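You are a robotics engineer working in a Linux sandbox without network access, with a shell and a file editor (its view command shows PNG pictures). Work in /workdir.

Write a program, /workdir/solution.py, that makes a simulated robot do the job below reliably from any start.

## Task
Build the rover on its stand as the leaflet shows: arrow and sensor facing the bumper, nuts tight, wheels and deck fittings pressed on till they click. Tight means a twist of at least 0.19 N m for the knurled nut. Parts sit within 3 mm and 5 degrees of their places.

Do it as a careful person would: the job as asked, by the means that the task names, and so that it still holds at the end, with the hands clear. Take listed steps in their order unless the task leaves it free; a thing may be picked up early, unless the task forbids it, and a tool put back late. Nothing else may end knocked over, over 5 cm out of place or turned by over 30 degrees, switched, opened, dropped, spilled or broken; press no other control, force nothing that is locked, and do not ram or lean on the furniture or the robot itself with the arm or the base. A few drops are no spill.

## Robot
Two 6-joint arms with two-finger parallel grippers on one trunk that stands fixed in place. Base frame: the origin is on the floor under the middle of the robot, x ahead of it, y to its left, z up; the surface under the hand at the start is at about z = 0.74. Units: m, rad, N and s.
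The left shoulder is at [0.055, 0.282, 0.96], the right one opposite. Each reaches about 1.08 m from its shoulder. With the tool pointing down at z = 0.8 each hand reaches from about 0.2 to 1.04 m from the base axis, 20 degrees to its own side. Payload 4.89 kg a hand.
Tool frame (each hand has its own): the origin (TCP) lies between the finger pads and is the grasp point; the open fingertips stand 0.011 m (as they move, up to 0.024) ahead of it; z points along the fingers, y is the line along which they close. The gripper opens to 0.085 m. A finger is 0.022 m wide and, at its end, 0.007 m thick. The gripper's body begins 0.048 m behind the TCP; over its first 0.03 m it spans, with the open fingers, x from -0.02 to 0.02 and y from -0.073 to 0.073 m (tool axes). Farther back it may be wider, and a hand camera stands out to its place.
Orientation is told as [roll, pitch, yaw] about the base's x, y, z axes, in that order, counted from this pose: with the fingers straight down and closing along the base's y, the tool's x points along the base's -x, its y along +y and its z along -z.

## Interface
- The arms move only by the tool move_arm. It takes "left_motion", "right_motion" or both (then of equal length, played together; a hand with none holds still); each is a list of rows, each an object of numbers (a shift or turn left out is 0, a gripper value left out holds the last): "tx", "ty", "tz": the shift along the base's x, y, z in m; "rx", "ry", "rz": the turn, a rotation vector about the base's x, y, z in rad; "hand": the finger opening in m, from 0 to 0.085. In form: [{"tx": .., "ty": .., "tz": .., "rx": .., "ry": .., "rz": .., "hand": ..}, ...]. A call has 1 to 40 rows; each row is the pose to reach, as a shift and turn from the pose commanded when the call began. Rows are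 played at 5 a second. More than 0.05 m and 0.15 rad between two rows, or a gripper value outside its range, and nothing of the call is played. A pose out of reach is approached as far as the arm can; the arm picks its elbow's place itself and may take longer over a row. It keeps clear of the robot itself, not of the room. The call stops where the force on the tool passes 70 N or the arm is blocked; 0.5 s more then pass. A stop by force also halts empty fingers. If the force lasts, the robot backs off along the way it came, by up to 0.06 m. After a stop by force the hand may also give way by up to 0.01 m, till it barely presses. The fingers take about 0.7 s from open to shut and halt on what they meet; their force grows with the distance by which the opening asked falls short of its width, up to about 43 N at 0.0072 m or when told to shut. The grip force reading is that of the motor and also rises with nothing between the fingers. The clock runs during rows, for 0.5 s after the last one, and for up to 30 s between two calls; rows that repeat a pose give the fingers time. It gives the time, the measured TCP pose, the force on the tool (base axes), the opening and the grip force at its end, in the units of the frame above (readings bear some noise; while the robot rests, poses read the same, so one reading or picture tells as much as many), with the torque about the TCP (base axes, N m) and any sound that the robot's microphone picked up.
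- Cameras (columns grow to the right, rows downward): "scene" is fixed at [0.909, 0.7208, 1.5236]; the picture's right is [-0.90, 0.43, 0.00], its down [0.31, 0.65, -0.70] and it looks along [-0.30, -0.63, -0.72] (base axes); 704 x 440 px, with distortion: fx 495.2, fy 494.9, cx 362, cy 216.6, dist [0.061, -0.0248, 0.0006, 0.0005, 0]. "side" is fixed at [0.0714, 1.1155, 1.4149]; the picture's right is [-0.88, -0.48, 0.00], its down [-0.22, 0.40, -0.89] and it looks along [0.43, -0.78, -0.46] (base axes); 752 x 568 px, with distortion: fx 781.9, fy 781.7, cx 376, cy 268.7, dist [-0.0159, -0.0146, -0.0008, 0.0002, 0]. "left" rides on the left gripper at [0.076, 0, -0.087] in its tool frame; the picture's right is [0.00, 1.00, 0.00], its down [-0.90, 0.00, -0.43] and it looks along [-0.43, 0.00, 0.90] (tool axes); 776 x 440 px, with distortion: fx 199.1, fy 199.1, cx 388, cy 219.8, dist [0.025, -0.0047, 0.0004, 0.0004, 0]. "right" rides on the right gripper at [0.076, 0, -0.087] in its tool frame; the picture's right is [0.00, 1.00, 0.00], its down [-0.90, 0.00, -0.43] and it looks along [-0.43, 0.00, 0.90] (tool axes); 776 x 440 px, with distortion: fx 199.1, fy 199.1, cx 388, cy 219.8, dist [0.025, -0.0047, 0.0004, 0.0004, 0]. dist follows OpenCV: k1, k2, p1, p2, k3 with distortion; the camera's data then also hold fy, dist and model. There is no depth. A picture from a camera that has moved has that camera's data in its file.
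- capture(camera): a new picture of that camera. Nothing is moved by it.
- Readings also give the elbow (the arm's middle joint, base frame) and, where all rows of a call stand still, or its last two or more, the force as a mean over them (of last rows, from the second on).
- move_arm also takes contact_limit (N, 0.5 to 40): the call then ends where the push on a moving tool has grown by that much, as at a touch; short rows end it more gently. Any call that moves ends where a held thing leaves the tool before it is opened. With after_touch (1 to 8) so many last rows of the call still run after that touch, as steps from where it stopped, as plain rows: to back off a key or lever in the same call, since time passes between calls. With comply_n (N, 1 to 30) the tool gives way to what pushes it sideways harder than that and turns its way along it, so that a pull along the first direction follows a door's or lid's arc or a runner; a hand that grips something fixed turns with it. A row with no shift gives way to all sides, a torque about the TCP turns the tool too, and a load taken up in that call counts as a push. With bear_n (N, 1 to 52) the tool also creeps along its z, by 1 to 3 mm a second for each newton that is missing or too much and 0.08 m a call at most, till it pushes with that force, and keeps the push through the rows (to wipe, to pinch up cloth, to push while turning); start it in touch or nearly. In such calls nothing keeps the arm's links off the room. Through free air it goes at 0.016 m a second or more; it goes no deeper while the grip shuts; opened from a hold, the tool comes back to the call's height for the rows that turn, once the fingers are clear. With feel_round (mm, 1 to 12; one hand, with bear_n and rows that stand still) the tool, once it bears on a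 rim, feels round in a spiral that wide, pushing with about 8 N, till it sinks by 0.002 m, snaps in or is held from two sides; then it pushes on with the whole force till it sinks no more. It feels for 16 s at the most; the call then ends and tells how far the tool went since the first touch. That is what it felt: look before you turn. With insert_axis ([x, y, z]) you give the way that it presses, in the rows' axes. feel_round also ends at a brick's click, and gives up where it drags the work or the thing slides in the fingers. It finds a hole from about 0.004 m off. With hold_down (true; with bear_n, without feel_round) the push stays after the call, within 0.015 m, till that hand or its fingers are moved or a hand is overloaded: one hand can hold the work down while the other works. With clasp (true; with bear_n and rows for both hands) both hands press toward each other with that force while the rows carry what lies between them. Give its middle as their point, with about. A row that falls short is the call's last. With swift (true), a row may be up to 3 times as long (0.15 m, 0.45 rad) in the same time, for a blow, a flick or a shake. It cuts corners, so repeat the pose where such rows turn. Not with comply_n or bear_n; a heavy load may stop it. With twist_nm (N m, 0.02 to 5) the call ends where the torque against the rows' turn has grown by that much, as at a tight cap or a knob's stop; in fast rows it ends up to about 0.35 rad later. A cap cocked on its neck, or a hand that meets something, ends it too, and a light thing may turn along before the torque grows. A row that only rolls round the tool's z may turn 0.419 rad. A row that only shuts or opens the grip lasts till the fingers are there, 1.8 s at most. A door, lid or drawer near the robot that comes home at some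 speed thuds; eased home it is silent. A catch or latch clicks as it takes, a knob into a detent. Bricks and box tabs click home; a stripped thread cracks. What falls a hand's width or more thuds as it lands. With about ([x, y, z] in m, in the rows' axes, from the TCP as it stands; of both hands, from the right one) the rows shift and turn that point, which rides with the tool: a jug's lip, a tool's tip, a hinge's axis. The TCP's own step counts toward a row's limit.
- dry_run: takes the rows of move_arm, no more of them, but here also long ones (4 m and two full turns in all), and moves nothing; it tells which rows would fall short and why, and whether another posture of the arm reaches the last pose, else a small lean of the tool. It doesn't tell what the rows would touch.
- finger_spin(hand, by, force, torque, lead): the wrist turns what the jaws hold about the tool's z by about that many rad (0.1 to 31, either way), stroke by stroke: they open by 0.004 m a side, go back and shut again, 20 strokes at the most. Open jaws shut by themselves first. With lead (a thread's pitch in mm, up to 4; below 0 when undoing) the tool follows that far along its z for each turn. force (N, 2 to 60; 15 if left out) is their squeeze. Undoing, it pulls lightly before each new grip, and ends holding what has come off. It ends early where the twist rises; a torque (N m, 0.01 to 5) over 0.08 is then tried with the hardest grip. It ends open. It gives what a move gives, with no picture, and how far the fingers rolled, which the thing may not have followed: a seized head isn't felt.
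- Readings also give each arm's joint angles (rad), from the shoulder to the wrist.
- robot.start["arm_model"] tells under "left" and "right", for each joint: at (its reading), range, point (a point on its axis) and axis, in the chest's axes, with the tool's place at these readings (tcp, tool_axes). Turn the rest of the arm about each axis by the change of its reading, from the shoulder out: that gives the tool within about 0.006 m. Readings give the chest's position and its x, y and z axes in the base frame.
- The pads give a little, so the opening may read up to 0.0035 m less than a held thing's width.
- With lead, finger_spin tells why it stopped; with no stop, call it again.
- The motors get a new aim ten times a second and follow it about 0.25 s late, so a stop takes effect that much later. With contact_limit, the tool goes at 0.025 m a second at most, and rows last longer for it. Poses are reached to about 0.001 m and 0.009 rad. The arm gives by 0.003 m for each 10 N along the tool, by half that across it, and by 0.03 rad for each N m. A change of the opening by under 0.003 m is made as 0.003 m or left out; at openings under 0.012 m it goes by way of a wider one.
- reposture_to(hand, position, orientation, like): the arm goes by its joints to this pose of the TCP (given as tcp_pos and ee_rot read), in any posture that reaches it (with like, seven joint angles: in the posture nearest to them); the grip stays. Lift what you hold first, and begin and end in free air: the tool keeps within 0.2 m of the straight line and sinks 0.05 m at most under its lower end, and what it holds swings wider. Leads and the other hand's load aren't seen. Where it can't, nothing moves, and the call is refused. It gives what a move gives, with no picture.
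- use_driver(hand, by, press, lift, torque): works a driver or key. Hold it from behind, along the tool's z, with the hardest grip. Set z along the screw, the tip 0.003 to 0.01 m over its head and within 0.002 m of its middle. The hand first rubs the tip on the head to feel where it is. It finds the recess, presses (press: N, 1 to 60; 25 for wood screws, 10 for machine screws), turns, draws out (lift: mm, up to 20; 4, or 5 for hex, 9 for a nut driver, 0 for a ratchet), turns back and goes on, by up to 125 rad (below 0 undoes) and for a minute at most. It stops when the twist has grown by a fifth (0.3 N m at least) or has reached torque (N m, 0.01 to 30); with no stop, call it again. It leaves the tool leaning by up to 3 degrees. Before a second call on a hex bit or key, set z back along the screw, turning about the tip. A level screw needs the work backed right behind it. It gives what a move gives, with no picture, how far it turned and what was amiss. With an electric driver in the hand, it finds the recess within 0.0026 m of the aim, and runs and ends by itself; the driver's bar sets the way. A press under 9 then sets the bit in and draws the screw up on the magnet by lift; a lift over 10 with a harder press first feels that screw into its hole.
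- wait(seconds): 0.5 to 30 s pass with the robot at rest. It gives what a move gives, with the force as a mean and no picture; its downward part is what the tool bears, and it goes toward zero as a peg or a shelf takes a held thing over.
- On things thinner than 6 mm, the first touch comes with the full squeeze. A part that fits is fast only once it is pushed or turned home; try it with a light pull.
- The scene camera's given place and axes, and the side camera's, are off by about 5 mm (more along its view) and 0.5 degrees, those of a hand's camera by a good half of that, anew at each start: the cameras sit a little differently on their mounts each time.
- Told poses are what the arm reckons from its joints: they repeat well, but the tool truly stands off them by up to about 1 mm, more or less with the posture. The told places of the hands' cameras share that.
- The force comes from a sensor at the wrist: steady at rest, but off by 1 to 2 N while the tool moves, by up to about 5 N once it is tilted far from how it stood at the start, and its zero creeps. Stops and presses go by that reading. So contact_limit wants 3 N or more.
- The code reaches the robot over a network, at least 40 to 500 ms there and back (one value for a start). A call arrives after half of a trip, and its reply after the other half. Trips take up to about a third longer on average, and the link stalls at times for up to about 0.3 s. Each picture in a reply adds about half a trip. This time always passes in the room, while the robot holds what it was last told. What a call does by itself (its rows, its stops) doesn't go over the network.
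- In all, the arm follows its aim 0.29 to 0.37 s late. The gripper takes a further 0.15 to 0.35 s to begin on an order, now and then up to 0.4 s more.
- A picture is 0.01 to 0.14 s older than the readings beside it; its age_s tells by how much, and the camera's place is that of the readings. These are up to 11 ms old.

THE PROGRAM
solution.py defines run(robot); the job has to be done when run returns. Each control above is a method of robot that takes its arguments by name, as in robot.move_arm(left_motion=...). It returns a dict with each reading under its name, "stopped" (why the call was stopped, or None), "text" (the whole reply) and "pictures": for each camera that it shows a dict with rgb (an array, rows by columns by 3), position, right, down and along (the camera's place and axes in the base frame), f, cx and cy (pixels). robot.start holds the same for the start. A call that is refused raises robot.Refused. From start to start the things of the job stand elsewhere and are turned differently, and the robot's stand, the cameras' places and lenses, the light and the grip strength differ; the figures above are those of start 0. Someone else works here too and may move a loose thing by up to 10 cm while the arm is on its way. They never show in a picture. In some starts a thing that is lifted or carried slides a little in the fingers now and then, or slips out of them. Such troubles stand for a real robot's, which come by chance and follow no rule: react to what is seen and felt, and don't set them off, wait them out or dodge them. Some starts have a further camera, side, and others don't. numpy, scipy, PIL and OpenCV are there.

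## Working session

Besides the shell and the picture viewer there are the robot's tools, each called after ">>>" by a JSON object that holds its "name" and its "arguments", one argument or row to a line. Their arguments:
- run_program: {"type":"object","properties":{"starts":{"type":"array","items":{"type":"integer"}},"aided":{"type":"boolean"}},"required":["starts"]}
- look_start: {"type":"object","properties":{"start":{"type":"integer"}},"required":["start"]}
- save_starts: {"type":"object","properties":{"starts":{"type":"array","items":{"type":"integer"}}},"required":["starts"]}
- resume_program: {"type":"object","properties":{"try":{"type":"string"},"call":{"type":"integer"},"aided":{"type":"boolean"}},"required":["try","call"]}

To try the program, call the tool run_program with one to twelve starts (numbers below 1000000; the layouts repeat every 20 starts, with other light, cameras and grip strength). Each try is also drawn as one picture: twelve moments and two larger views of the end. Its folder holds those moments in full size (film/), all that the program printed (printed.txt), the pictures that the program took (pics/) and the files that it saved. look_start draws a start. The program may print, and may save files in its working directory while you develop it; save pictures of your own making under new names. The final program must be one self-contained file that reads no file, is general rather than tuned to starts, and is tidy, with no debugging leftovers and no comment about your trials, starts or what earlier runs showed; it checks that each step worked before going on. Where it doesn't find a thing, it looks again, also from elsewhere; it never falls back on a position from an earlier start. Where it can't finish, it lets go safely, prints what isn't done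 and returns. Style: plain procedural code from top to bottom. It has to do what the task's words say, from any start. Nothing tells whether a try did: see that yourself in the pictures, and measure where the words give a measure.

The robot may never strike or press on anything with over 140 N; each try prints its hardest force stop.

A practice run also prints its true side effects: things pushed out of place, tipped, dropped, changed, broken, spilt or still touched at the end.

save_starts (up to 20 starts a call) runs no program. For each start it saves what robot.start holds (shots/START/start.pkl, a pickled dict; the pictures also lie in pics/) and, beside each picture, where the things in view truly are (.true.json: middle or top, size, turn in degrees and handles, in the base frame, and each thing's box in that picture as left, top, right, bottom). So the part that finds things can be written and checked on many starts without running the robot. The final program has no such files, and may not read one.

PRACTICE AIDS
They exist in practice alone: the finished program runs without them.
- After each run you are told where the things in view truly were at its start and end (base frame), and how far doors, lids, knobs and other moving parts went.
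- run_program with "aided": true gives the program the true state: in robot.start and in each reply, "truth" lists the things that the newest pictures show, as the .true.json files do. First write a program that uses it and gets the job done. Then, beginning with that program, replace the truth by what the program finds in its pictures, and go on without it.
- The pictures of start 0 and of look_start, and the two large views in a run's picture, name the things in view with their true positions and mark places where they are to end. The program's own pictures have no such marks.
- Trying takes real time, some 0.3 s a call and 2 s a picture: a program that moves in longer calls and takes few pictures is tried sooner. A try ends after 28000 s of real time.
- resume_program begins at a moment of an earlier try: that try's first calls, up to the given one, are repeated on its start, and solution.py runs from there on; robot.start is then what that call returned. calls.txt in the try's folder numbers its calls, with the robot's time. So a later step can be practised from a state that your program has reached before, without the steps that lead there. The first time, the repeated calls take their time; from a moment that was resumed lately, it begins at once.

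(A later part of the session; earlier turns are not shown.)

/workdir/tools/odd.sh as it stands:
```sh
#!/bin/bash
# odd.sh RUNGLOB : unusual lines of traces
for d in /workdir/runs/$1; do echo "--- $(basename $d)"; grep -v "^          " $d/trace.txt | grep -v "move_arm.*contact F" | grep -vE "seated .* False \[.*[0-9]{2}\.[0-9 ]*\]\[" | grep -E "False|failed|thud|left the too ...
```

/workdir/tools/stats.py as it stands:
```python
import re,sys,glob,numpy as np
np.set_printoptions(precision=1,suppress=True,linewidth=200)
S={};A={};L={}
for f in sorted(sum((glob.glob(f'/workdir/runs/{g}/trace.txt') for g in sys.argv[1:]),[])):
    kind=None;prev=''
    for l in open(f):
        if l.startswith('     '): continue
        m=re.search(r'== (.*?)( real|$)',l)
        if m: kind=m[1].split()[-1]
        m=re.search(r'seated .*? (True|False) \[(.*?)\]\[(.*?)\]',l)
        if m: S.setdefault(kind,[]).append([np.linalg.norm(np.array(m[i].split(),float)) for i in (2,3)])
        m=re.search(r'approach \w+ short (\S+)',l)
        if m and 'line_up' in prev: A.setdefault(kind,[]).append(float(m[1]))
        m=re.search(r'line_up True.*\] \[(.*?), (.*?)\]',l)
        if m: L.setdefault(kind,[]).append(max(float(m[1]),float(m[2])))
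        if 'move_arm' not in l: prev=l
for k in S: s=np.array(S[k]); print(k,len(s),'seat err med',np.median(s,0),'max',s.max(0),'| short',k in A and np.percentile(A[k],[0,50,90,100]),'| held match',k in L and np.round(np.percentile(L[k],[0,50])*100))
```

>>> {"name": "run_program", "arguments": {
  "starts": [322,324,328,329,332,333,334,335,336,337,338,339]
}}

```text
start 322: the program ran to its end; ended at 2106 s after 861 calls; force stops 0; side effects: none; picture: runs/023_start322/film.png
truly, at the start (base frame, m): gear motor middle [0.675, 0.29, 0.762], turned -88.0 degrees; gear motor middle [0.76, 0.295, 0.762], turned -88.0 degrees; gear motor middle [0.67, -0.041, 0.762], turned -89.0 degrees; gear motor middle [0.755, -0.041, 0.762], turned -89.0 degrees; battery pack middle [0.642, 0.482, 0.761], turned 21.0 degrees; top deck middle [0.832, 0.348, 0.762], turned 3.0 degrees; rover wheel middle [0.668, 0.388, 0.777], turned -177.0 degrees; rover wheel middle [0.753, 0.393, 0.777], turned -177.0 degrees; rover wheel middle [0.669, -0.14, 0.777], turned 0.0 degrees; rover wheel middle [0.756, -0.14, 0.777], turned 180.0 degrees; knurled nut middle [0.623, -0.2, 0.756], turned -34.0 degrees; knurled nut middle [0.653, -0.272, 0.756], turned -8.0 degrees; controller board middle [0.851, 0.026, 0.757], turned 76.0 degrees; range sensor middle [0.901, -0.118, 0.753], turned -22.0 degrees; stub antenna middle [0.838, -0.19, 0.794], turned -90.0 degrees; signal beacon middle [0.793, -0.221, 0.758], turned 161.0 degrees
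truly, at the end (base frame, m): gear motor middle [0.648, 0.178, 0.779], turned 96.0 degrees; gear motor middle [0.754, 0.177, 0.779], turned 96.0 degrees; gear motor middle [0.647, 0.102, 0.779], turned 84.0 degrees; gear motor middle [0.753, 0.102, 0.779], turned 84.0 degrees; battery pack middle [0.7, 0.139, 0.778], turned 90.0 degrees; top deck middle [0.7, 0.139, 0.796], turned -90.0 degrees; rover wheel middle [0.648, 0.209, 0.779], turned 180.0 degrees; rover wheel middle [0.754, 0.209, 0.779], turned 179.0 degrees; rover wheel middle [0.647, 0.07, 0.779], turned 0.0 degrees; rover wheel middle [0.753, 0.07, 0.779], turned 180.0 degrees; knurled nut middle [0.622, 0.14, 0.808], turned -70.0 degrees; knurled nut middle [0.778, 0.139, 0.808], turned -29.0 degrees; controller board middle [0.702, 0.139, 0.807], turned -90.0 degrees; range sensor middle [0.658, 0.14, 0.83], turned -91.0 degrees; stub antenna middle [0.745, 0.156, 0.837], turned -90.0 degrees; signal beacon middle [0.744, 0.124, 0.811], turned -87.0 degrees
The nut has slipped out of the right hand.
The rover is built.

start 324: the program ran to its end; ended at 1774 s after 873 calls; force stops 0; side effects: none; picture: runs/023_start324/film.png
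truly, at the start (base frame, m): gear motor middle [0.601, 0.163, 0.762], turned -97.0 degrees; gear motor middle [0.686, 0.154, 0.762], turned -97.0 degrees; gear motor middle [0.618, -0.186, 0.762], turned -88.0 degrees; gear motor middle [0.703, -0.184, 0.762], turned -88.0 degrees; battery pack middle [0.592, 0.336, 0.761], turned -49.0 degrees; top deck middle [0.766, 0.194, 0.762], turned -6.0 degrees; rover wheel middle [0.612, 0.261, 0.777], turned 173.0 degrees; rover wheel middle [0.696, 0.252, 0.777], turned 173.0 degrees; rover wheel middle [0.619, -0.285, 0.777], turned 1.0 degrees; rover wheel middle [0.706, -0.283, 0.777], turned -179.0 degrees; knurled nut middle [0.577, -0.334, 0.756], turned 59.0 degrees; knurled nut middle [0.684, -0.423, 0.756], turned 173.0 degrees; controller board middle [0.684, -0.351, 0.762], turned 126.0 degrees; range sensor middle [0.827, -0.353, 0.76], turned 109.0 degrees; stub antenna middle [0.789, -0.331, 0.794], turned -89.0 degrees; signal beacon middle [0.845, -0.405, 0.753], turned 22.0 degrees
truly, at the end (base frame, m): gear motor middle [0.597, 0.029, 0.779], turned 95.0 degrees; gear motor middle [0.704, 0.028, 0.779], turned 96.0 degrees; gear motor middle [0.598, -0.047, 0.779], turned 84.0 degrees; gear motor middle [0.703, -0.047, 0.779], turned 84.0 degrees; battery pack middle [0.65, -0.009, 0.778], turned -90.0 degrees; top deck middle [0.651, -0.01, 0.796], turned -90.0 degrees; rover wheel middle [0.598, 0.061, 0.779], turned 179.0 degrees; rover wheel middle [0.704, 0.06, 0.779], turned 179.0 degrees; rover wheel middle [0.598, -0.079, 0.779], turned 0.0 degrees; rover wheel middle [0.703, -0.079, 0.779], turned -180.0 degrees; knurled nut middle [0.572, -0.009, 0.808], turned 32.0 degrees; knurled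 nut middle [0.728, -0.01, 0.808], turned 148.0 degrees; controller board middle [0.653, -0.009, 0.807], turned -90.0 degrees; range sensor middle [0.608, -0.009, 0.83], turned -91.0 degrees; stub antenna middle [0.695, 0.007, 0.837], turned -99.0 degrees; signal beacon middle [0.695, -0.025, 0.811], turned -73.0 degrees
The motor has slipped out of the right hand.
The motor has slipped out of the right hand.
The battery has slipped out of the left hand.
The rover is built.

start 328: the program ran to its end; ended at 1958 s after 921 calls; force stops 0; side effects: none; picture: runs/023_start328/film.png
truly, at the start (base frame, m): gear motor middle [0.57, 0.271, 0.762], turned -91.0 degrees; gear motor middle [0.655, 0.271, 0.762], turned -91.0 degrees; gear motor middle [0.57, -0.091, 0.762], turned -90.0 degrees; gear motor middle [0.655, -0.091, 0.762], turned -90.0 degrees; battery pack middle [0.524, 0.479, 0.761], turned 128.0 degrees; top deck middle [0.73, 0.32, 0.762], turned 0.0 degrees; rover wheel middle [0.569, 0.37, 0.777], turned 180.0 degrees; rover wheel middle [0.654, 0.37, 0.777], turned 180.0 degrees; rover wheel middle [0.569, -0.19, 0.777], turned 0.0 degrees; rover wheel middle [0.656, -0.19, 0.777], turned 180.0 degrees; knurled nut middle [0.788, -0.325, 0.751], turned -168.0 degrees; knurled nut middle [0.698, -0.344, 0.751], turned -155.0 degrees; controller board middle [0.714, -0.047, 0.764], turned 143.0 degrees; range sensor middle [0.774, -0.208, 0.761], turned 69.0 degrees; stub antenna middle [0.738, -0.24, 0.794], turned -90.0 degrees; signal beacon middle [0.64, -0.228, 0.758], turned 55.0 degrees
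truly, at the end (base frame, m): gear motor middle [0.548, 0.129, 0.779], turned 95.0 degrees; gear motor middle [0.654, 0.128, 0.779], turned 96.0 degrees; gear motor middle [0.547, 0.053, 0.779], turned 83.0 degrees; gear motor middle [0.653, 0.052, 0.779], turned 84.0 degrees; battery pack middle [0.6, 0.09, 0.778], turned 90.0 degrees; top deck middle [0.6, 0.09, 0.796], turned -90.0 degrees; rover wheel middle [0.548, 0.16, 0.779], turned 0.0 degrees; rover wheel middle [0.654, 0.16, 0.779], turned 179.0 degrees; rover wheel middle [0.547, 0.021, 0.779], turned 0.0 degrees; rover wheel middle [0.653, 0.02, 0.779], turned 180.0 degrees; knurled nut middle [0.678, 0.09, 0.808], turned 146.0 degrees; knurled nut middle [0.522, 0.091, 0.808], turned 160.0 degrees; controller board middle [0.602, 0.09, 0.807], turned -90.0 degrees; range sensor middle [0.557, 0.09, 0.83], turned -91.0 degrees; stub antenna middle [0.644, 0.107, 0.837], turned -106.0 degrees; signal beacon middle [0.644, 0.075, 0.811], turned -163.0 degrees
The nut has slipped out of the right hand.
The nut has slipped out of the right hand.
The rover is built.

start 329: the program ran to its end; ended at 1803 s after 825 calls; force stops 0; side effects: none; picture: runs/023_start329/film.png
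truly, at the start (base frame, m): gear motor middle [0.712, 0.102, 0.762], turned -89.0 degrees; gear motor middle [0.797, 0.104, 0.762], turned -89.0 degrees; gear motor middle [0.72, -0.241, 0.762], turned -90.0 degrees; gear motor middle [0.805, -0.241, 0.762], turned -90.0 degrees; battery pack middle [0.856, 0.289, 0.761], turned 17.0 degrees; top deck middle [0.871, 0.154, 0.762], turned 1.0 degrees; rover wheel middle [0.71, 0.201, 0.777], turned -179.0 degrees; rover wheel middle [0.795, 0.203, 0.777], turned -179.0 degrees; rover wheel middle [0.719, -0.34, 0.777], turned 0.0 degrees; rover wheel middle [0.804, -0.34, 0.777], turned 0.0 degrees; knurled nut middle [0.669, -0.494, 0.749], turned -174.0 degrees; knurled nut middle [0.874, -0.482, 0.756], turned -66.0 degrees; controller board middle [0.872, -0.175, 0.758], turned 138.0 degrees; range sensor middle [0.886, -0.323, 0.787], turned -90.0 degrees; stub antenna middle [0.888, -0.39, 0.794], turned -90.0 degrees; signal beacon middle [0.847, -0.408, 0.758], turned 49.0 degrees
truly, at the end (base frame, m): gear motor middle [0.698, -0.021, 0.779], turned 95.0 degrees; gear motor middle [0.803, -0.022, 0.779], turned 94.0 degrees; gear motor middle [0.697, -0.097, 0.779], turned 81.0 degrees; gear motor middle [0.803, -0.098, 0.779], turned 82.0 degrees; battery pack middle [0.75, -0.059, 0.778], turned 90.0 degrees; top deck middle [0.75, -0.06, 0.796], turned -91.0 degrees; rover wheel middle [0.698, 0.011, 0.779], turned 179.0 degrees; rover wheel middle [0.804, 0.01, 0.779], turned 178.0 degrees; rover wheel middle [0.697, -0.129, 0.779], turned 0.0 degrees; rover wheel middle [0.803, -0.13, 0.779], turned 180.0 degrees; knurled nut middle [0.672, -0.059, 0.808], turned 97.0 degrees; knurled nut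 middle [0.828, -0.061, 0.808], turned 178.0 degrees; controller board middle [0.753, -0.06, 0.807], turned -90.0 degrees; range sensor middle [0.708, -0.059, 0.83], turned -91.0 degrees; stub antenna middle [0.795, -0.043, 0.837], turned -118.0 degrees; signal beacon middle [0.794, -0.075, 0.811], turned -113.0 degrees
The motor has slipped out of the left hand.
The rover is built.

start 332: the program ran to its end; ended at 1841 s after 813 calls; force stops 0; side effects: none; picture: runs/023_start332/film.png
truly, at the start (base frame, m): gear motor middle [0.564, 0.221, 0.762], turned -95.0 degrees; gear motor middle [0.649, 0.215, 0.762], turned -95.0 degrees; gear motor middle [0.62, -0.141, 0.762], turned -90.0 degrees; gear motor middle [0.705, -0.141, 0.762], turned -90.0 degrees; battery pack middle [0.645, 0.372, 0.761], turned 171.0 degrees; top deck middle [0.728, 0.258, 0.762], turned -4.0 degrees; rover wheel middle [0.571, 0.319, 0.777], turned 176.0 degrees; rover wheel middle [0.656, 0.313, 0.777], turned 176.0 degrees; rover wheel middle [0.619, -0.24, 0.777], turned 0.0 degrees; rover wheel middle [0.706, -0.24, 0.777], turned 180.0 degrees; knurled nut middle [0.845, -0.368, 0.752], turned 85.0 degrees; knurled nut middle [0.677, -0.311, 0.756], turned -91.0 degrees; controller board middle [0.788, -0.135, 0.764], turned -90.0 degrees; range sensor middle [0.821, -0.283, 0.762], turned 56.0 degrees; stub antenna middle [0.788, -0.29, 0.794], turned -90.0 degrees; signal beacon middle [0.655, -0.378, 0.758], turned 92.0 degrees
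truly, at the end (base frame, m): gear motor middle [0.598, 0.079, 0.779], turned 95.0 degrees; gear motor middle [0.704, 0.078, 0.779], turned 95.0 degrees; gear motor middle [0.597, 0.003, 0.779], turned 84.0 degrees; gear motor middle [0.703, 0.003, 0.779], turned 83.0 degrees; battery pack middle [0.65, 0.04, 0.778], turned 90.0 degrees; top deck middle [0.651, 0.04, 0.796], turned -90.0 degrees; rover wheel middle [0.598, 0.111, 0.779], turned 179.0 degrees; rover wheel middle [0.704, 0.11, 0.779], turned 180.0 degrees; rover wheel middle [0.597, -0.029, 0.779], turned 0.0 degrees; rover wheel middle [0.703, -0.029, 0.779], turned 179.0 degrees; knurled nut middle [0.728, 0.04, 0.808], turned 44.0 degrees; knurled nut middle [0.572, 0.041, 0.808], turned -141.0 degrees; controller board middle [0.653, 0.041, 0.807], turned -90.0 degrees; range sensor middle [0.608, 0.041, 0.83], turned -90.0 degrees; stub antenna middle [0.695, 0.057, 0.837], turned -87.0 degrees; signal beacon middle [0.695, 0.025, 0.811], turned -64.0 degrees
The rover is built.

start 333: the program ran to its end; ended at 1926 s after 856 calls; force stops 0; side effects: none; picture: runs/023_start333/film.png
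truly, at the start (base frame, m): gear motor middle [0.706, 0.259, 0.762], turned -88.0 degrees; gear motor middle [0.791, 0.263, 0.762], turned -88.0 degrees; gear motor middle [0.72, -0.091, 0.762], turned -90.0 degrees; gear motor middle [0.805, -0.091, 0.762], turned -90.0 degrees; battery pack middle [0.701, 0.435, 0.761], turned -45.0 degrees; top deck middle [0.863, 0.316, 0.762], turned 3.0 degrees; rover wheel middle [0.7, 0.357, 0.777], turned -177.0 degrees; rover wheel middle [0.784, 0.362, 0.777], turned -177.0 degrees; rover wheel middle [0.719, -0.19, 0.777], turned 0.0 degrees; rover wheel middle [0.806, -0.19, 0.777], turned 180.0 degrees; knurled nut middle [0.713, -0.322, 0.756], turned -76.0 degrees; knurled nut middle [0.784, -0.24, 0.756], turned -145.0 degrees; controller board middle [0.946, -0.255, 0.757], turned -20.0 degrees; range sensor middle [0.671, -0.253, 0.758], turned -159.0 degrees; stub antenna middle [0.888, -0.24, 0.794], turned -90.0 degrees; signal beacon middle [0.91, -0.351, 0.749], turned -67.0 degrees
truly, at the end (base frame, m): gear motor middle [0.697, 0.128, 0.779], turned 96.0 degrees; gear motor middle [0.804, 0.128, 0.779], turned 96.0 degrees; gear motor middle [0.697, 0.052, 0.779], turned 84.0 degrees; gear motor middle [0.804, 0.052, 0.779], turned 84.0 degrees; battery pack middle [0.75, 0.09, 0.778], turned -90.0 degrees; top deck middle [0.75, 0.09, 0.796], turned -90.0 degrees; rover wheel middle [0.698, 0.16, 0.779], turned 179.0 degrees; rover wheel middle [0.804, 0.16, 0.779], turned 179.0 degrees; rover wheel middle [0.698, 0.02, 0.779], turned 1.0 degrees; rover wheel middle [0.804, 0.02, 0.779], turned -180.0 degrees; knurled nut middle [0.828, 0.09, 0.808], turned -113.0 degrees; knurled nut middle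 [0.672, 0.09, 0.808], turned 145.0 degrees; controller board middle [0.752, 0.09, 0.807], turned -90.0 degrees; range sensor middle [0.707, 0.09, 0.83], turned -91.0 degrees; stub antenna middle [0.794, 0.107, 0.837], turned -90.0 degrees; signal beacon middle [0.794, 0.075, 0.811], turned 7.0 degrees
The rover is built.

start 334: the program ran to its end; ended at 2166 s after 962 calls; force stops 0; side effects: none; picture: runs/023_start334/film.png
truly, at the start (base frame, m): gear motor middle [0.6, 0.297, 0.762], turned -96.0 degrees; gear motor middle [0.684, 0.29, 0.762], turned -96.0 degrees; gear motor middle [0.62, -0.041, 0.762], turned -90.0 degrees; gear motor middle [0.705, -0.041, 0.762], turned -90.0 degrees; battery pack middle [0.567, 0.446, 0.761], turned -19.0 degrees; top deck middle [0.763, 0.333, 0.762], turned -4.0 degrees; rover wheel middle [0.606, 0.395, 0.777], turned 175.0 degrees; rover wheel middle [0.691, 0.389, 0.777], turned 175.0 degrees; rover wheel middle [0.621, -0.14, 0.777], turned 180.0 degrees; rover wheel middle [0.706, -0.14, 0.777], turned 180.0 degrees; knurled nut middle [0.579, -0.294, 0.75], turned -112.0 degrees; knurled nut middle [0.657, -0.297, 0.752], turned 1.0 degrees; controller board middle [0.788, -0.035, 0.764], turned -90.0 degrees; range sensor middle [0.704, -0.281, 0.755], turned 31.0 degrees; stub antenna middle [0.788, -0.19, 0.794], turned -90.0 degrees; signal beacon middle [0.643, -0.188, 0.758], turned 165.0 degrees
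truly, at the end (base frame, m): gear motor middle [0.703, 0.178, 0.779], turned 96.0 degrees; gear motor middle [0.597, 0.178, 0.779], turned 96.0 degrees; gear motor middle [0.598, 0.101, 0.779], turned 84.0 degrees; gear motor middle [0.704, 0.103, 0.779], turned 84.0 degrees; battery pack middle [0.65, 0.141, 0.778], turned -90.0 degrees; top deck middle [0.651, 0.141, 0.796], turned -90.0 degrees; rover wheel middle [0.597, 0.21, 0.779], turned -180.0 degrees; rover wheel middle [0.703, 0.21, 0.779], turned -180.0 degrees; rover wheel middle [0.598, 0.069, 0.779], turned 180.0 degrees; rover wheel middle [0.704, 0.071, 0.779], turned 0.0 degrees; knurled nut middle [0.572, 0.14, 0.808], turned -39.0 degrees; knurled nut middle [0.728, 0.141, 0.808], turned -160.0 degrees; controller board middle [0.653, 0.141, 0.807], turned -89.0 degrees; range sensor middle [0.608, 0.14, 0.83], turned -90.0 degrees; stub antenna middle [0.695, 0.158, 0.837], turned -87.0 degrees; signal beacon middle [0.695, 0.126, 0.811], turned -63.0 degrees
The motor has slipped out of the right hand.
The battery has slipped out of the left hand.
The nut has slipped out of the right hand.
The rover is built.

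start 335: the program ran to its end; ended at 1792 s after 827 calls; force stops 0; side effects: none; picture: runs/023_start335/film.png
truly, at the start (base frame, m): gear motor middle [0.64, 0.241, 0.762], turned -88.0 degrees; gear motor middle [0.725, 0.245, 0.762], turned -88.0 degrees; gear motor middle [0.67, -0.091, 0.762], turned -89.0 degrees; gear motor middle [0.755, -0.091, 0.762], turned -89.0 degrees; battery pack middle [0.665, 0.464, 0.761], turned -173.0 degrees; top deck middle [0.798, 0.296, 0.762], turned 2.0 degrees; rover wheel middle [0.635, 0.34, 0.777], turned -178.0 degrees; rover wheel middle [0.72, 0.343, 0.777], turned -178.0 degrees; rover wheel middle [0.669, -0.19, 0.777], turned 0.0 degrees; rover wheel middle [0.754, -0.19, 0.777], turned 0.0 degrees; knurled nut middle [0.7, -0.255, 0.756], turned -103.0 degrees; knurled nut middle [0.623, -0.267, 0.756], turned 75.0 degrees; controller board middle [0.861, -0.019, 0.756], turned 91.0 degrees; range sensor middle [0.602, -0.067, 0.755], turned 100.0 degrees; stub antenna middle [0.838, -0.24, 0.794], turned -90.0 degrees; signal beacon middle [0.923, -0.251, 0.749], turned -165.0 degrees
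truly, at the end (base frame, m): gear motor middle [0.648, 0.129, 0.779], turned 94.0 degrees; gear motor middle [0.754, 0.127, 0.779], turned 94.0 degrees; gear motor middle [0.646, 0.053, 0.779], turned 84.0 degrees; gear motor middle [0.753, 0.051, 0.779], turned 83.0 degrees; battery pack middle [0.701, 0.09, 0.778], turned -91.0 degrees; top deck middle [0.701, 0.09, 0.796], turned -91.0 degrees; rover wheel middle [0.649, 0.161, 0.779], turned 179.0 degrees; rover wheel middle [0.755, 0.159, 0.779], turned 178.0 degrees; rover wheel middle [0.646, 0.021, 0.779], turned 0.0 degrees; rover wheel middle [0.753, 0.02, 0.779], turned 179.0 degrees; knurled nut middle [0.622, 0.091, 0.808], turned -132.0 degrees; knurled nut middle [0.778, 0.089, 0.808], turned 38.0 degrees; controller board middle [0.703, 0.09, 0.807], turned -91.0 degrees; range sensor middle [0.658, 0.091, 0.83], turned -91.0 degrees; stub antenna middle [0.745, 0.106, 0.837], turned -82.0 degrees; signal beacon middle [0.744, 0.074, 0.811], turned -178.0 degrees
The rover is built.

start 336: the program ran to its end; ended at 1970 s after 783 calls; force stops 0; side effects: none; picture: runs/023_start336/film.png
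truly, at the start (base frame, m): gear motor middle [0.649, 0.212, 0.762], turned -97.0 degrees; gear motor middle [0.733, 0.202, 0.762], turned -97.0 degrees; gear motor middle [0.67, -0.141, 0.762], turned -90.0 degrees; gear motor middle [0.755, -0.141, 0.762], turned -90.0 degrees; battery pack middle [0.793, 0.385, 0.761], turned -60.0 degrees; top deck middle [0.813, 0.241, 0.762], turned -7.0 degrees; rover wheel middle [0.66, 0.31, 0.777], turned 173.0 degrees; rover wheel middle [0.744, 0.3, 0.777], turned 173.0 degrees; rover wheel middle [0.669, -0.24, 0.777], turned 0.0 degrees; rover wheel middle [0.756, -0.24, 0.777], turned 180.0 degrees; knurled nut middle [0.713, -0.307, 0.756], turned -106.0 degrees; knurled nut middle [0.791, -0.294, 0.756], turned 11.0 degrees; controller board middle [0.838, -0.135, 0.764], turned -90.0 degrees; range sensor middle [0.607, -0.109, 0.755], turned 78.0 degrees; stub antenna middle [0.838, -0.29, 0.794], turned -90.0 degrees; signal beacon middle [0.792, -0.141, 0.758], turned 79.0 degrees
truly, at the end (base frame, m): gear motor middle [0.648, 0.078, 0.779], turned 96.0 degrees; gear motor middle [0.753, 0.077, 0.779], turned 96.0 degrees; gear motor middle [0.646, 0.002, 0.779], turned 83.0 degrees; gear motor middle [0.752, 0.002, 0.779], turned 83.0 degrees; battery pack middle [0.699, 0.04, 0.778], turned -90.0 degrees; top deck middle [0.7, 0.04, 0.796], turned -91.0 degrees; rover wheel middle [0.648, 0.11, 0.779], turned 179.0 degrees; rover wheel middle [0.754, 0.109, 0.779], turned 180.0 degrees; rover wheel middle [0.646, -0.029, 0.779], turned 0.0 degrees; rover wheel middle [0.752, -0.03, 0.779], turned 179.0 degrees; knurled nut middle [0.622, 0.04, 0.808], turned -131.0 degrees; knurled nut middle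 [0.778, 0.039, 0.808], turned 1.0 degrees; controller board middle [0.702, 0.04, 0.807], turned -90.0 degrees; range sensor middle [0.657, 0.04, 0.83], turned -91.0 degrees; stub antenna middle [0.744, 0.056, 0.837], turned -101.0 degrees; signal beacon middle [0.744, 0.024, 0.811], turned -95.0 degrees
The rover is built.

start 337: the program ran to its end; ended at 2228 s after 1015 calls; force stops 0; side effects: none; picture: runs/023_start337/film.png
truly, at the start (base frame, m): gear motor middle [0.521, 0.148, 0.762], turned -97.0 degrees; gear motor middle [0.605, 0.139, 0.762], turned -97.0 degrees; gear motor middle [0.57, -0.191, 0.762], turned -90.0 degrees; gear motor middle [0.655, -0.191, 0.762], turned -90.0 degrees; battery pack middle [0.621, 0.304, 0.761], turned -110.0 degrees; top deck middle [0.685, 0.179, 0.762], turned -6.0 degrees; rover wheel middle [0.531, 0.247, 0.777], turned 173.0 degrees; rover wheel middle [0.615, 0.237, 0.777], turned 173.0 degrees; rover wheel middle [0.569, -0.29, 0.777], turned 0.0 degrees; rover wheel middle [0.656, -0.29, 0.777], turned 180.0 degrees; knurled nut middle [0.521, -0.344, 0.756], turned -74.0 degrees; knurled nut middle [0.622, -0.394, 0.756], turned 146.0 degrees; controller board middle [0.734, -0.121, 0.758], turned 102.0 degrees; range sensor middle [0.773, -0.42, 0.758], turned -44.0 degrees; stub antenna middle [0.738, -0.34, 0.794], turned -90.0 degrees; signal beacon middle [0.772, -0.242, 0.758], turned -8.0 degrees
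truly, at the end (base frame, m): gear motor middle [0.548, 0.03, 0.779], turned 94.0 degrees; gear motor middle [0.654, 0.026, 0.779], turned 94.0 degrees; gear motor middle [0.546, -0.046, 0.779], turned 82.0 degrees; gear motor middle [0.652, -0.049, 0.779], turned 82.0 degrees; battery pack middle [0.601, -0.01, 0.778], turned 88.0 degrees; top deck middle [0.6, -0.01, 0.796], turned -92.0 degrees; rover wheel middle [0.549, 0.061, 0.779], turned 178.0 degrees; rover wheel middle [0.655, 0.058, 0.779], turned -2.0 degrees; rover wheel middle [0.545, -0.078, 0.779], turned -2.0 degrees; rover wheel middle [0.651, -0.081, 0.779], turned 177.0 degrees; knurled nut middle [0.522, -0.007, 0.808], turned -167.0 degrees; knurled nut middle [0.678, -0.012, 0.808], turned 177.0 degrees; controller board middle [0.602, -0.01, 0.807], turned -93.0 degrees; range sensor middle [0.558, -0.008, 0.83], turned -92.0 degrees; stub antenna middle [0.645, 0.005, 0.837], turned -99.0 degrees; signal beacon middle [0.644, -0.027, 0.811], turned -94.0 degrees
The deck has slipped out of the left hand.
The deck has slipped out of the left hand.
The rover is built.

start 338: the program ran to its end; ended at 2316 s after 872 calls; force stops 0; side effects: none; picture: runs/023_start338/film.png
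truly, at the start (base frame, m): gear motor middle [0.696, 0.167, 0.762], turned -95.0 degrees; gear motor middle [0.781, 0.161, 0.762], turned -95.0 degrees; gear motor middle [0.72, -0.191, 0.762], turned -90.0 degrees; gear motor middle [0.805, -0.191, 0.762], turned -90.0 degrees; battery pack middle [0.784, 0.324, 0.761], turned -49.0 degrees; top deck middle [0.859, 0.204, 0.762], turned -4.0 degrees; rover wheel middle [0.703, 0.266, 0.777], turned 176.0 degrees; rover wheel middle [0.788, 0.259, 0.777], turned 176.0 degrees; rover wheel middle [0.719, -0.29, 0.777], turned 0.0 degrees; rover wheel middle [0.806, -0.29, 0.777], turned 180.0 degrees; knurled nut middle [0.691, -0.346, 0.756], turned -36.0 degrees; knurled nut middle [0.789, -0.343, 0.756], turned 144.0 degrees; controller board middle [0.888, -0.185, 0.764], turned -90.0 degrees; range sensor middle [0.853, -0.355, 0.763], turned -156.0 degrees; stub antenna middle [0.888, -0.34, 0.794], turned -90.0 degrees; signal beacon middle [0.671, -0.422, 0.758], turned 86.0 degrees
truly, at the end (base frame, m): gear motor middle [0.697, 0.029, 0.779], turned 95.0 degrees; gear motor middle [0.803, 0.028, 0.779], turned 95.0 degrees; gear motor middle [0.697, -0.047, 0.779], turned 82.0 degrees; gear motor middle [0.803, -0.048, 0.779], turned 82.0 degrees; battery pack middle [0.75, -0.01, 0.778], turned -91.0 degrees; top deck middle [0.75, -0.009, 0.796], turned -91.0 degrees; rover wheel middle [0.698, 0.061, 0.779], turned 179.0 degrees; rover wheel middle [0.804, 0.06, 0.779], turned 179.0 degrees; rover wheel middle [0.697, -0.079, 0.779], turned 0.0 degrees; rover wheel middle [0.802, -0.08, 0.779], turned 179.0 degrees; knurled nut middle [0.672, -0.009, 0.808], turned -88.0 degrees; knurled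 nut middle [0.828, -0.01, 0.808], turned 88.0 degrees; controller board middle [0.751, -0.009, 0.807], turned -91.0 degrees; range sensor middle [0.707, -0.009, 0.83], turned -90.0 degrees; stub antenna middle [0.794, 0.007, 0.837], turned -85.0 degrees; signal beacon middle [0.794, -0.025, 0.811], turned -95.0 degrees
The rover is built.

start 339: the program ran to its end; ended at 1844 s after 861 calls; force stops 0; side effects: none; picture: runs/023_start339/film.png
truly, at the start (base frame, m): gear motor middle [0.658, 0.153, 0.762], turned -95.0 degrees; gear motor middle [0.743, 0.146, 0.762], turned -95.0 degrees; gear motor middle [0.67, -0.191, 0.762], turned -90.0 degrees; gear motor middle [0.755, -0.191, 0.762], turned -90.0 degrees; battery pack middle [0.731, 0.353, 0.761], turned -141.0 degrees; top deck middle [0.822, 0.189, 0.762], turned -5.0 degrees; rover wheel middle [0.666, 0.252, 0.777], turned 175.0 degrees; rover wheel middle [0.75, 0.245, 0.777], turned 175.0 degrees; rover wheel middle [0.669, -0.29, 0.777], turned 0.0 degrees; rover wheel middle [0.756, -0.29, 0.777], turned 180.0 degrees; knurled nut middle [0.612, -0.16, 0.749], turned -157.0 degrees; knurled nut middle [0.624, -0.413, 0.756], turned -51.0 degrees; controller board middle [0.855, -0.127, 0.757], turned -20.0 degrees; range sensor middle [0.836, -0.273, 0.787], turned -90.0 degrees; stub antenna middle [0.838, -0.34, 0.794], turned -90.0 degrees; signal beacon middle [0.773, -0.33, 0.758], turned 158.0 degrees
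truly, at the end (base frame, m): gear motor middle [0.648, 0.028, 0.779], turned 96.0 degrees; gear motor middle [0.753, 0.028, 0.779], turned 95.0 degrees; gear motor middle [0.647, -0.047, 0.779], turned 84.0 degrees; gear motor middle [0.753, -0.048, 0.779], turned 84.0 degrees; battery pack middle [0.701, -0.009, 0.778], turned -90.0 degrees; top deck middle [0.701, -0.01, 0.796], turned -90.0 degrees; rover wheel middle [0.648, 0.06, 0.779], turned 180.0 degrees; rover wheel middle [0.754, 0.06, 0.779], turned 2.0 degrees; rover wheel middle [0.647, -0.079, 0.779], turned 180.0 degrees; rover wheel middle [0.753, -0.079, 0.779], turned -180.0 degrees; knurled nut middle [0.622, -0.009, 0.808], turned 85.0 degrees; knurled nut middle [0.778, -0.01, 0.808], turned -79.0 degrees; controller board middle [0.703, -0.01, 0.807], turned -89.0 degrees; range sensor middle [0.658, -0.01, 0.83], turned -90.0 degrees; stub antenna middle [0.745, 0.008, 0.837], turned -103.0 degrees; signal beacon middle [0.745, -0.024, 0.811], turned -74.0 degrees
The motor has slipped out of the right hand.
The battery has slipped out of the left hand.
The battery has slipped out of the left hand.
The rover is built.
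```

```bash
cd /workdir && ls && cat tools/build.sh && tools/odd.sh "023_*" 2>&1 | head -150
```

```text
__pycache__
dev
pics
runs
shots
solution.py
src
start0
tmp
tools
#!/bin/bash
# build.sh: traced build; build.sh final: plain; build.sh STATE.pkl [EXTRA.py]: traced build that resumes from a checkpoint
cd /workdir
if [ "$1" = final ]; then cat src/[a-z]_*.py > solution.py
else cat src/[a-z]_*.py dev/debug.py > solution.py; [ -n "$1" -a "$1" != - ] && echo "RESUME = '$(realpath $1)'" >> solution.py; [ -n "$2" ] && cat $2 >> solution.py; fi
python3 -m py_compile solution.py; wc -l solution.py
--- 023_start322
[304|798]  plan right nut REST least 0.8 cost 0.44 w 25 pick spin 12 lean 3 room [3.9] place spin -0 lean 0 room [6.5] grip [ 0.  
[306|810]  seems gone nut
[306|810]  pick False w 0.0333
[314|822]  refit nut False -0.59 [ 653.3 -272.5  757. ][ -0.8   3.  102.2] moved [0. 0. 0.]
[314|822]  search nut [ 653.3 -272.5  757. ]
[335|854]  plan right nut REST least 0.8 cost 0.41 w 25 pick spin 1 lean 3 room [4.7] place spin -0 lean 0 room [6.5] grip [ 0.   
[346|883]  right {} | stopped in row 2 (right hand): the held thing left the tool;  F [0.5, 0.2, 0.5] w 0.0
[346|883]  travel failed right [517.3  69.  799.9][180.   0. 180.] at [517.4  68.7 799.9][180.   -0.1 179.9]
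[346|883]  put_aside
[348|887]  search nut [517.3  69.  839.9]
[417|1172]  seated front left wheel False [ 20.3 179.2  -2.7][-0.   0.5  3.6]
[451|1238]  seated front right wheel False [  22.1 -211.9   -2.1][ 2.2  0.2 -0.4]
[527|1392]  seated rear left wheel False [ -0.9 185.5  -3.5][0.1 0.3 3.7]
[561|1463]  seated rear right wheel False [   2.  -211.4   -1.3][1.6 0.3 0.1]
[679|1708]  plan right sensor REST least 0.8 cost 1.43 w 45 pick spin 61 lean 26 room [2.8] place spin 0 lean 23 room [9.3] grip [
[800|1965]  plan right beacon REST least 0.8 cost 1.80 w 35 pick spin -10 lean 0 room [3.4] place spin 90 lean 0 room [5.9] grip [
--- 023_start324
[113|205]  right {} | stopped in row 4 (right hand): the held thing left the tool;  F [-0.7, 0.0, 0.9] w 0.0
[113|205]  travel failed right [596.5 -50.4 831.4][179.8  -0.  -90.3] at [596.9 -50.7 860.9][179.8  -0.5 -90.3]
[115|208]  search motor [596.9 -50.5 900.9]
[212|362]  right {} | stopped in row 1 (right hand): the held thing left the tool;  F [-0.2, 0.4, 0.1] w 0.0
[214|365]  search motor [ 701.7 -186.9  861.2]
[230|383]  lift False
[280|466]  left {} | stopped in row 8 (left hand): the held thing left the tool;  F [-0.1, 0.0, -0.1] w 0.0
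[280|466]  travel failed left [649.4  -9.5 828.4][-180.    -0.    89.7] at [642.2  32.3 858.7][180.   -0.3  94.8]
[282|469]  search battery [642.2  32.1 898.6]
[454|1051]  seated front left wheel False [ 14.9 202.7  -0.7][ 0.4  0.2 -5.8]
[498|1116]  seated front right wheel False [  21.4 -207.3   -2.7][ 0.6 -0.5  1.9]
[575|1251]  seated rear left wheel False [ -7.2 194.   -1. ][ 0.6  0.2 -6.3]
[609|1313]  seated rear right wheel False [   1.9 -204.9   -2.4][0.6 0.3 1.1]
[726|1524]  plan right sensor REST least 0.8 cost 1.41 w 45 pick spin -161 lean 17 room [3.2] place spin 0 lean 7 room [11.4] grip
[873|1774]  cpu {'call': 5, 'travel': 9, 'fit_edges': 75, 'refined': 39, 'best_fit': 54, 'find': 34, 'fit_camera': 12, 'refit': 39
--- 023_start328
[271|495]  left FEEL the left tool went since the first touch: [-0.0015, -0.0003, -0.0061] stopped in row 2 (left hand): it sank a
[286|516]  plan right nut REST least 0.8 cost 1.90 w 25 pick spin 101 lean 6 room [0.8] place spin -60 lean 60 room [4.6] grip [-4
[318|580]  right {} | stopped in row 1 (right hand): the held thing left the tool;  F [0.4, 0.4, -0.5] w 0.0
[318|580]  travel failed right [522.4  91.  859.1][-179.9   -0.2 -168.2] at [417.3  21.6 844.6][-177.7    0.4  178.3]
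[320|584]  search nut [417.1  23.4 884.5]
[340|607]  plan right nut REST least 0.8 cost 3.22 w 25 pick spin -82 lean 58 room [2.] place spin -45 lean 30 room [4.3] grip [-5
[360|655]  plan right nut REST least -0.4 cost 1.57 w 25 pick spin -46 lean 45 room [3.5] place spin -0 lean 45 room [4.] grip [ 2
[417|913]  plan right nut REST least 0.8 cost 1.44 w 25 pick spin 155 lean 23 room [3.] place spin -45 lean 45 room [4.] grip [-2.
[429|941]  right {} | heard: thud stopped in row 6 (right hand): the held thing left the tool;  F [1.5, -0.1, -0.6] w 0.0
[429|941]  travel failed right [428.1   8.3 798.3][180. -45. 135.] at [ 735.6 -266.2  898.7][162.   -1.5 -55.4]
[429|941]  put_aside
[431|944]  search nut [ 745.2 -258.3  936.6]
[497|1209]  seated front left wheel False [ 21.7 211.1  -1.5][ 0.  -0.5  1. ]
[531|1268]  seated front right wheel False [  22.2 -211.9   -3. ][0.9 0.2 0.3]
[607|1405]  seated rear left wheel False [  0.3 212.6  -1.4][-0.2  0.4  0.4]
[641|1464]  seated rear right wheel False [   1.8 -210.7   -1.9][0.1 0.3 0.3]
[758|1667]  quick beacon False 0.00 [ 646.3 -234.7  758.7][  91.3  -62.9 -135.4] moved [0. 0. 0.]
[758|1667]  plan right sensor REST least 0.8 cost 1.37 w 45 pick spin 159 lean 18 room [3.9] place spin 0 lean 7 room [11.4] grip 
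[825|1794]  quick beacon False -0.42 [ 646.3 -234.7  758.7][  91.3  -62.9 -135.4] moved [0. 0. 0.]
[825|1794]  seems gone beacon
[825|1794]  refit beacon False -0.42 [ 646.3 -234.7  758.7][  91.3  -62.9 -135.4] moved [0. 0. 0.]
[862|1854]  search beacon [582.1  -3.5 800.8]
[921|1958]  cpu {'call': 5, 'travel': 12, 'fit_edges': 79, 'refined': 42, 'best_fit': 61, 'find': 40, 'fit_camera': 13, 'refit': 4
--- 023_start329
[79|149]  left {} | stopped in row 1 (left hand): the held thing left the tool;  F [0.4, -0.4, -0.3] w 0.0
[79|149]  travel failed left [697.1 -18.1 831.9][-179.8    0.    90. ] at [711.3 106.3 862.4][179.1   0.8  90.9]
[81|153]  search motor [711.1 107.  902.3]
[387|1007]  seated front left wheel False [ 11.  191.6  -1.7][0.1 0.4 2.2]
[421|1063]  seated front right wheel False [  22.5 -212.6   -2.9][0.5 0.4 0.8]
[501|1211]  seated rear left wheel False [-10.5 195.2  -2.2][-0.3 -0.1  1.9]
[535|1273]  seated rear right wheel False [   1.2 -210.9   -2.6][-0.1  0.1  1.4]
[739|1642]  right FEEL the right tool went since the first touch: [-0.0009, -0.0008, 0.0001] stopped in row 2 (right hand): it san
[765|1679]  plan right beacon REST least 0.8 cost 2.55 w 18 pick spin -32 lean 15 room [1.7] place spin 0 lean 0 room [8.7] grip [
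--- 023_start332
[313|745]  plan right nut REST least 0.8 cost 2.00 w 25 pick spin -5 lean 15 room [3.4] place spin -45 lean 0 room [12.] grip [ 2.
[335|789]  plan right nut REST least -0.4 cost 1.55 w 25 pick spin -45 lean 45 room [3.5] place spin -0 lean 45 room [4.] grip [ 2
[399|1069]  seated front left wheel False [-26.7 210.3  -1.7][ 0.9 -0.3 -3.5]
[433|1128]  seated front right wheel False [  22.  -211.5   -3. ][ 1.6  0.  -0.5]
[510|1272]  seated rear left wheel False [-48.7 204.   -2.4][ 0.  -0.4 -3.3]
[544|1336]  seated rear right wheel False [   2.  -211.2   -1.5][-0.  -0.2  0.1]
[660|1546]  plan right sensor REST least 0.8 cost 1.45 w 45 pick spin -33 lean 18 room [3.1] place spin 90 lean 22 room [7.] grip 
--- 023_start333
[170|314]  quick wheel False 0.58 [ 719.5 -189.9  777.9][-179.1   12.8    0.7] moved [0. 0. 0.]
[261|491]  left FEEL the left tool went since the first touch: [-0.0013, -0.0003, -0.0061] stopped in row 2 (left hand): it sank a
[276|514]  quick sensor False 0.00 [ 681.8 -280.7  759.4][  86.4  -67.7 -154.9] moved [0. 0. 0.]
[311|734]  plan right nut REST least 0.8 cost 0.43 w 25 pick spin 9 lean 3 room [4.7] place spin -0 lean 0 room [6.5] grip [-0.  -
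[382|1027]  seated front left wheel False [  2.8 198.4  -2. ][-0.7 -0.   3.2]
[416|1087]  seated front right wheel False [  22.2 -210.6   -1.2][ 0.1  0.2 -0.5]
[493|1226]  seated rear left wheel False [-19.7 203.1  -2.6][-0.3  0.   3.4]
[527|1290]  seated rear right wheel False [   1.7 -211.4   -1.1][ 0.4  0.3 -0.7]
[604|1426]  plan right board REST least 0.8 cost 0.96 w 36 pick spin -15 lean 14 room [5.5] place spin -0 lean 30 room [5.4] grip 
[674|1561]  plan right sensor REST least 0.8 cost 1.52 w 16 pick spin -74 lean 26 room [3.9] place spin 45 lean 8 room [6.2] grip 
[794|1791]  plan right beacon REST least 0.8 cost 1.56 w 34 pick spin 85 lean 37 room [3.] place spin 13 lean 19 room [5.7] grip [
--- 023_start334
[78|158]  pick False w 0.0328
[84|166]  refit motor False -0.52 [600.2 310.5 761.8][-179.2    1.3  175.5] moved [0. 0. 0.]
[84|166]  search motor [599.1 296.8 761.9]
[216|407]  right {} | heard: thud stopped in row 4 (right hand): the held thing left the tool;  F [-0.3, 0.8, 0.9] w 0.0
[216|407]  travel failed right [703.   98.4 831.5][179.9  -0.  -90. ] at [702.9  98.5 861.6][-180.    -0.2  -90.1]
[218|411]  search motor [702.9  98.6 901.7]
[282|525]  left {} | stopped in row 1 (left hand): the held thing left the tool;  F [0.2, 0.4, 1.0] w 0.0
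[284|529]  search battery [567.6 445.9 858.5]
[298|546]  lift False
[370|688]  plan right nut REST least 0.8 cost 0.98 w 25 pick spin -91 lean 12 room [3.] place spin -0 lean 45 room [5.4] grip [ 7.
[425|960]  plan right nut REST least 0.8 cost 1.75 w 25 pick spin 91 lean 14 room [3.6] place spin 0 lean 15 room [6.] grip [-2.7 
[447|1008]  plan right nut REST least -0.4 cost 1.55 w 25 pick spin 1 lean 31 room [2.8] place spin -60 lean 60 room [3.8] grip [-
[476|1067]  search nut [466.6  72.9 844.7]
[490|1084]  lift False
[540|1332]  seated front left wheel False [  9.7 187.   -2.8][-0.4 -0.5 -5.1]
[574|1399]  seated front right wheel False [  23.9 -211.2   -1.8][ 0.3 -0.1 -0. ]
[651|1547]  seated rear left wheel False [-12.4 179.8  -1.7][ 0.7  0.1 -5.4]
[685|1616]  seated rear right wheel False [   2.1 -211.8   -1.5][ 0.3  0.5 -0. ]
[800|1831]  plan right sensor REST least 0.8 cost 1.32 w 16 pick spin -59 lean 6 room [4.] place spin 90 lean 7 room [7.6] grip [2
[962|2166]  cpu {'call': 6, 'travel': 11, 'fit_edges': 82, 'refined': 43, 'best_fit': 59, 'find': 37, 'fit_camera': 13, 'refit': 4
--- 023_start335
[348|932]  seated front left wheel False [-13.1 181.   -1.2][0.3 0.  3.5]
[382|988]  seated front right wheel False [  22.6 -211.6   -2.9][ 1.7 -0.4  0.3]
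[458|1120]  seated rear left wheel False [-34.6 185.6  -1.8][0.1 0.2 2.8]
[492|1177]  seated rear right wheel False [   0.8 -210.5   -1.8][0.5 0.3 0.6]
[593|1369]  right FEEL the right tool went since the first touch: [0.0011, -0.0001, -0.005] stopped in row 2 (right hand): it sank
[624|1408]  plan right sensor REST least 0.8 cost 1.19 w 16 pick spin 9 lean 4 room [6.7] place spin -90 lean 8 room [3.8] grip [2
[652|1488]  left {} | left hand out of reach, approached as far as the arm can: row 14 (row 14: the arm would meet the other arm; 
[652|1488]  travel failed left [518.4 -43.9 790.5][-179.8  -52.4   89.9] at [510.5 -19.8 828.8][151.6 -19.7 129.3]
[652|1488]  pick False w 0.0532
[667|1520]  left {} | left hand out of reach, approached as far as the arm can: row 14 (row 14: the arm would meet the other arm; 
[667|1520]  travel failed left [518.  -51.2 793.6][179.8 -52.   90.1] at [510.5 -24.  830.6][151.6 -18.4 130.4]
[667|1520]  pick False w 0.0532
[682|1547]  left {} | left hand out of reach, approached as far as the arm can: row 14 (row 14: the arm would meet the other arm; 
[682|1547]  travel failed left [518.5 -41.3 789. ][-179.9  -52.    89.9] at [510.6 -18.1 826.6][151.8 -20.7 128.5]
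[682|1547]  pick False w 0.0532
--- 023_start336
[72|164]  seems gone motor
[72|164]  pick False w 0.0328
[180|384]  plan right beacon REST least 0.8 cost 0.22 w 18 pick spin -2 lean 0 room [3.8] place spin 0 lean 0 room [5.2] grip [14.
[392|1147]  seated front left wheel False [ 12.8 201.5  -1.9][-0.2 -0.1 -7.2]
[426|1216]  seated front right wheel False [  22.5 -211.2   -1.5][ 0.2 -0.5 -1. ]
[502|1377]  seated rear left wheel False [ -9.8 191.9  -2.5][-0.4 -0.4 -8.3]
[536|1452]  seated rear right wheel False [   3.1 -210.6   -2.1][ 1.1 -0.5  0.7]
[716|1838]  right FEEL the right tool went since the first touch: [-0.0003, -0.0014, 0.0003] stopped in row 2 (right hand): it san
--- 023_start337
[189|354]  pick False w 0.0327
[195|362]  quick wheel False 0.00 [ 569.1 -288.5  776.5][  -0.2   -8.9 -179.7] moved [0. 0. 0.]
[195|362]  refit motor False -0.55 [ 654.6 -203.2  761.5][179.8  -1.5   0. ] moved [0. 0. 0.]
[195|362]  search motor [ 654.6 -189.5  761.5]
[294|548]  left {} | stopped in row 5 (left hand): the held thing left the tool;  F [1.5, 0.2, 0.2] w 0.0
[294|548]  travel failed left [600.3  -7.7 843.9][ 179.9    0.  -180. ] at [655.1 113.6 856.3][ 179.6   -0.2 -126. ]
[296|552]  search deck [655.4 113.6 896.3]
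[316|581]  plan left deck REST least 0.8 cost 0.99 w 58 pick spin -90 lean 0 room [4.] place spin 6 lean 8 room [9.5] grip [-0.1  
[323|598]  pick False w 0.066
[331|608]  plan left deck REST least 0.8 cost 1.24 w 58 pick spin -90 lean 0 room [4.] place spin 6 lean 8 room [9.6] grip [-10.1 
[338|626]  pick False w 0.066
[346|636]  plan left deck REST least 0.8 cost 1.24 w 59 pick spin 75 lean 0 room [4.1] place spin -9 lean 8 room [9.6] grip [-10.2
[353|651]  pick False w 0.0669
[359|659]  plan left deck REST least 0.8 cost 1.34 w 58 pick spin -90 lean 0 room [3.7] place spin 6 lean 8 room [9.6] grip [-0.1 
[366|674]  pick False w 0.066
[374|684]  plan left deck REST least 0.8 cost 1.33 w 58 pick spin -90 lean 0 room [4.1] place spin 6 lean 8 room [9.6] grip [-20.1
```

```bash
cd /workdir && python3 tools/stats.py "023_*" 2>&1 | head -80
```

```text
motor 101 seat err med [114.    1.5] max [170.8  11. ] | short [1.2 1.8 2.2 7. ] | held match [76. 89.]
battery 28 seat err med [315.3  25.1] max [396.6  82.6] | short [0.9 1.9 3.1 3.3] | held match [93. 98.]
deck 25 seat err med [197.8  83.2] max [265.9 176.8] | short [1.2 4.5 7.7 8. ] | held match [104. 110.]
nut 50 seat err med [139.8   1.4] max [439.1  16.1] | short [5.9 6.8 7.3 7.7] | held match [ 82. 102.]
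wheel 96 seat err med [92.3  1.5] max [215.    8.3] | short [-0.4  0.1  0.4  5.7] | held match [103. 116.]
wheels 48 seat err med [0.9 0.8] max [2.  2.1] | short False | held match False
board 24 seat err med [87.5  1.6] max [345.4 177.8] | short [7.  7.6 9.1 9.4] | held match [74. 92.]
sensor 24 seat err med [71.4  0.8] max [320.7 171.1] | short [2.8 3.  3.4 3.8] | held match [83. 95.]
antenna 24 seat err med [177.4   0.4] max [363.    0.7] | short [3.3 4.1 6.1 8.6] | held match [82. 92.]
beacon 24 seat err med [115.1  32.8] max [420.1  92.7] | short [3.  3.5 8.5 8.7] | held match [83. 96.]
```

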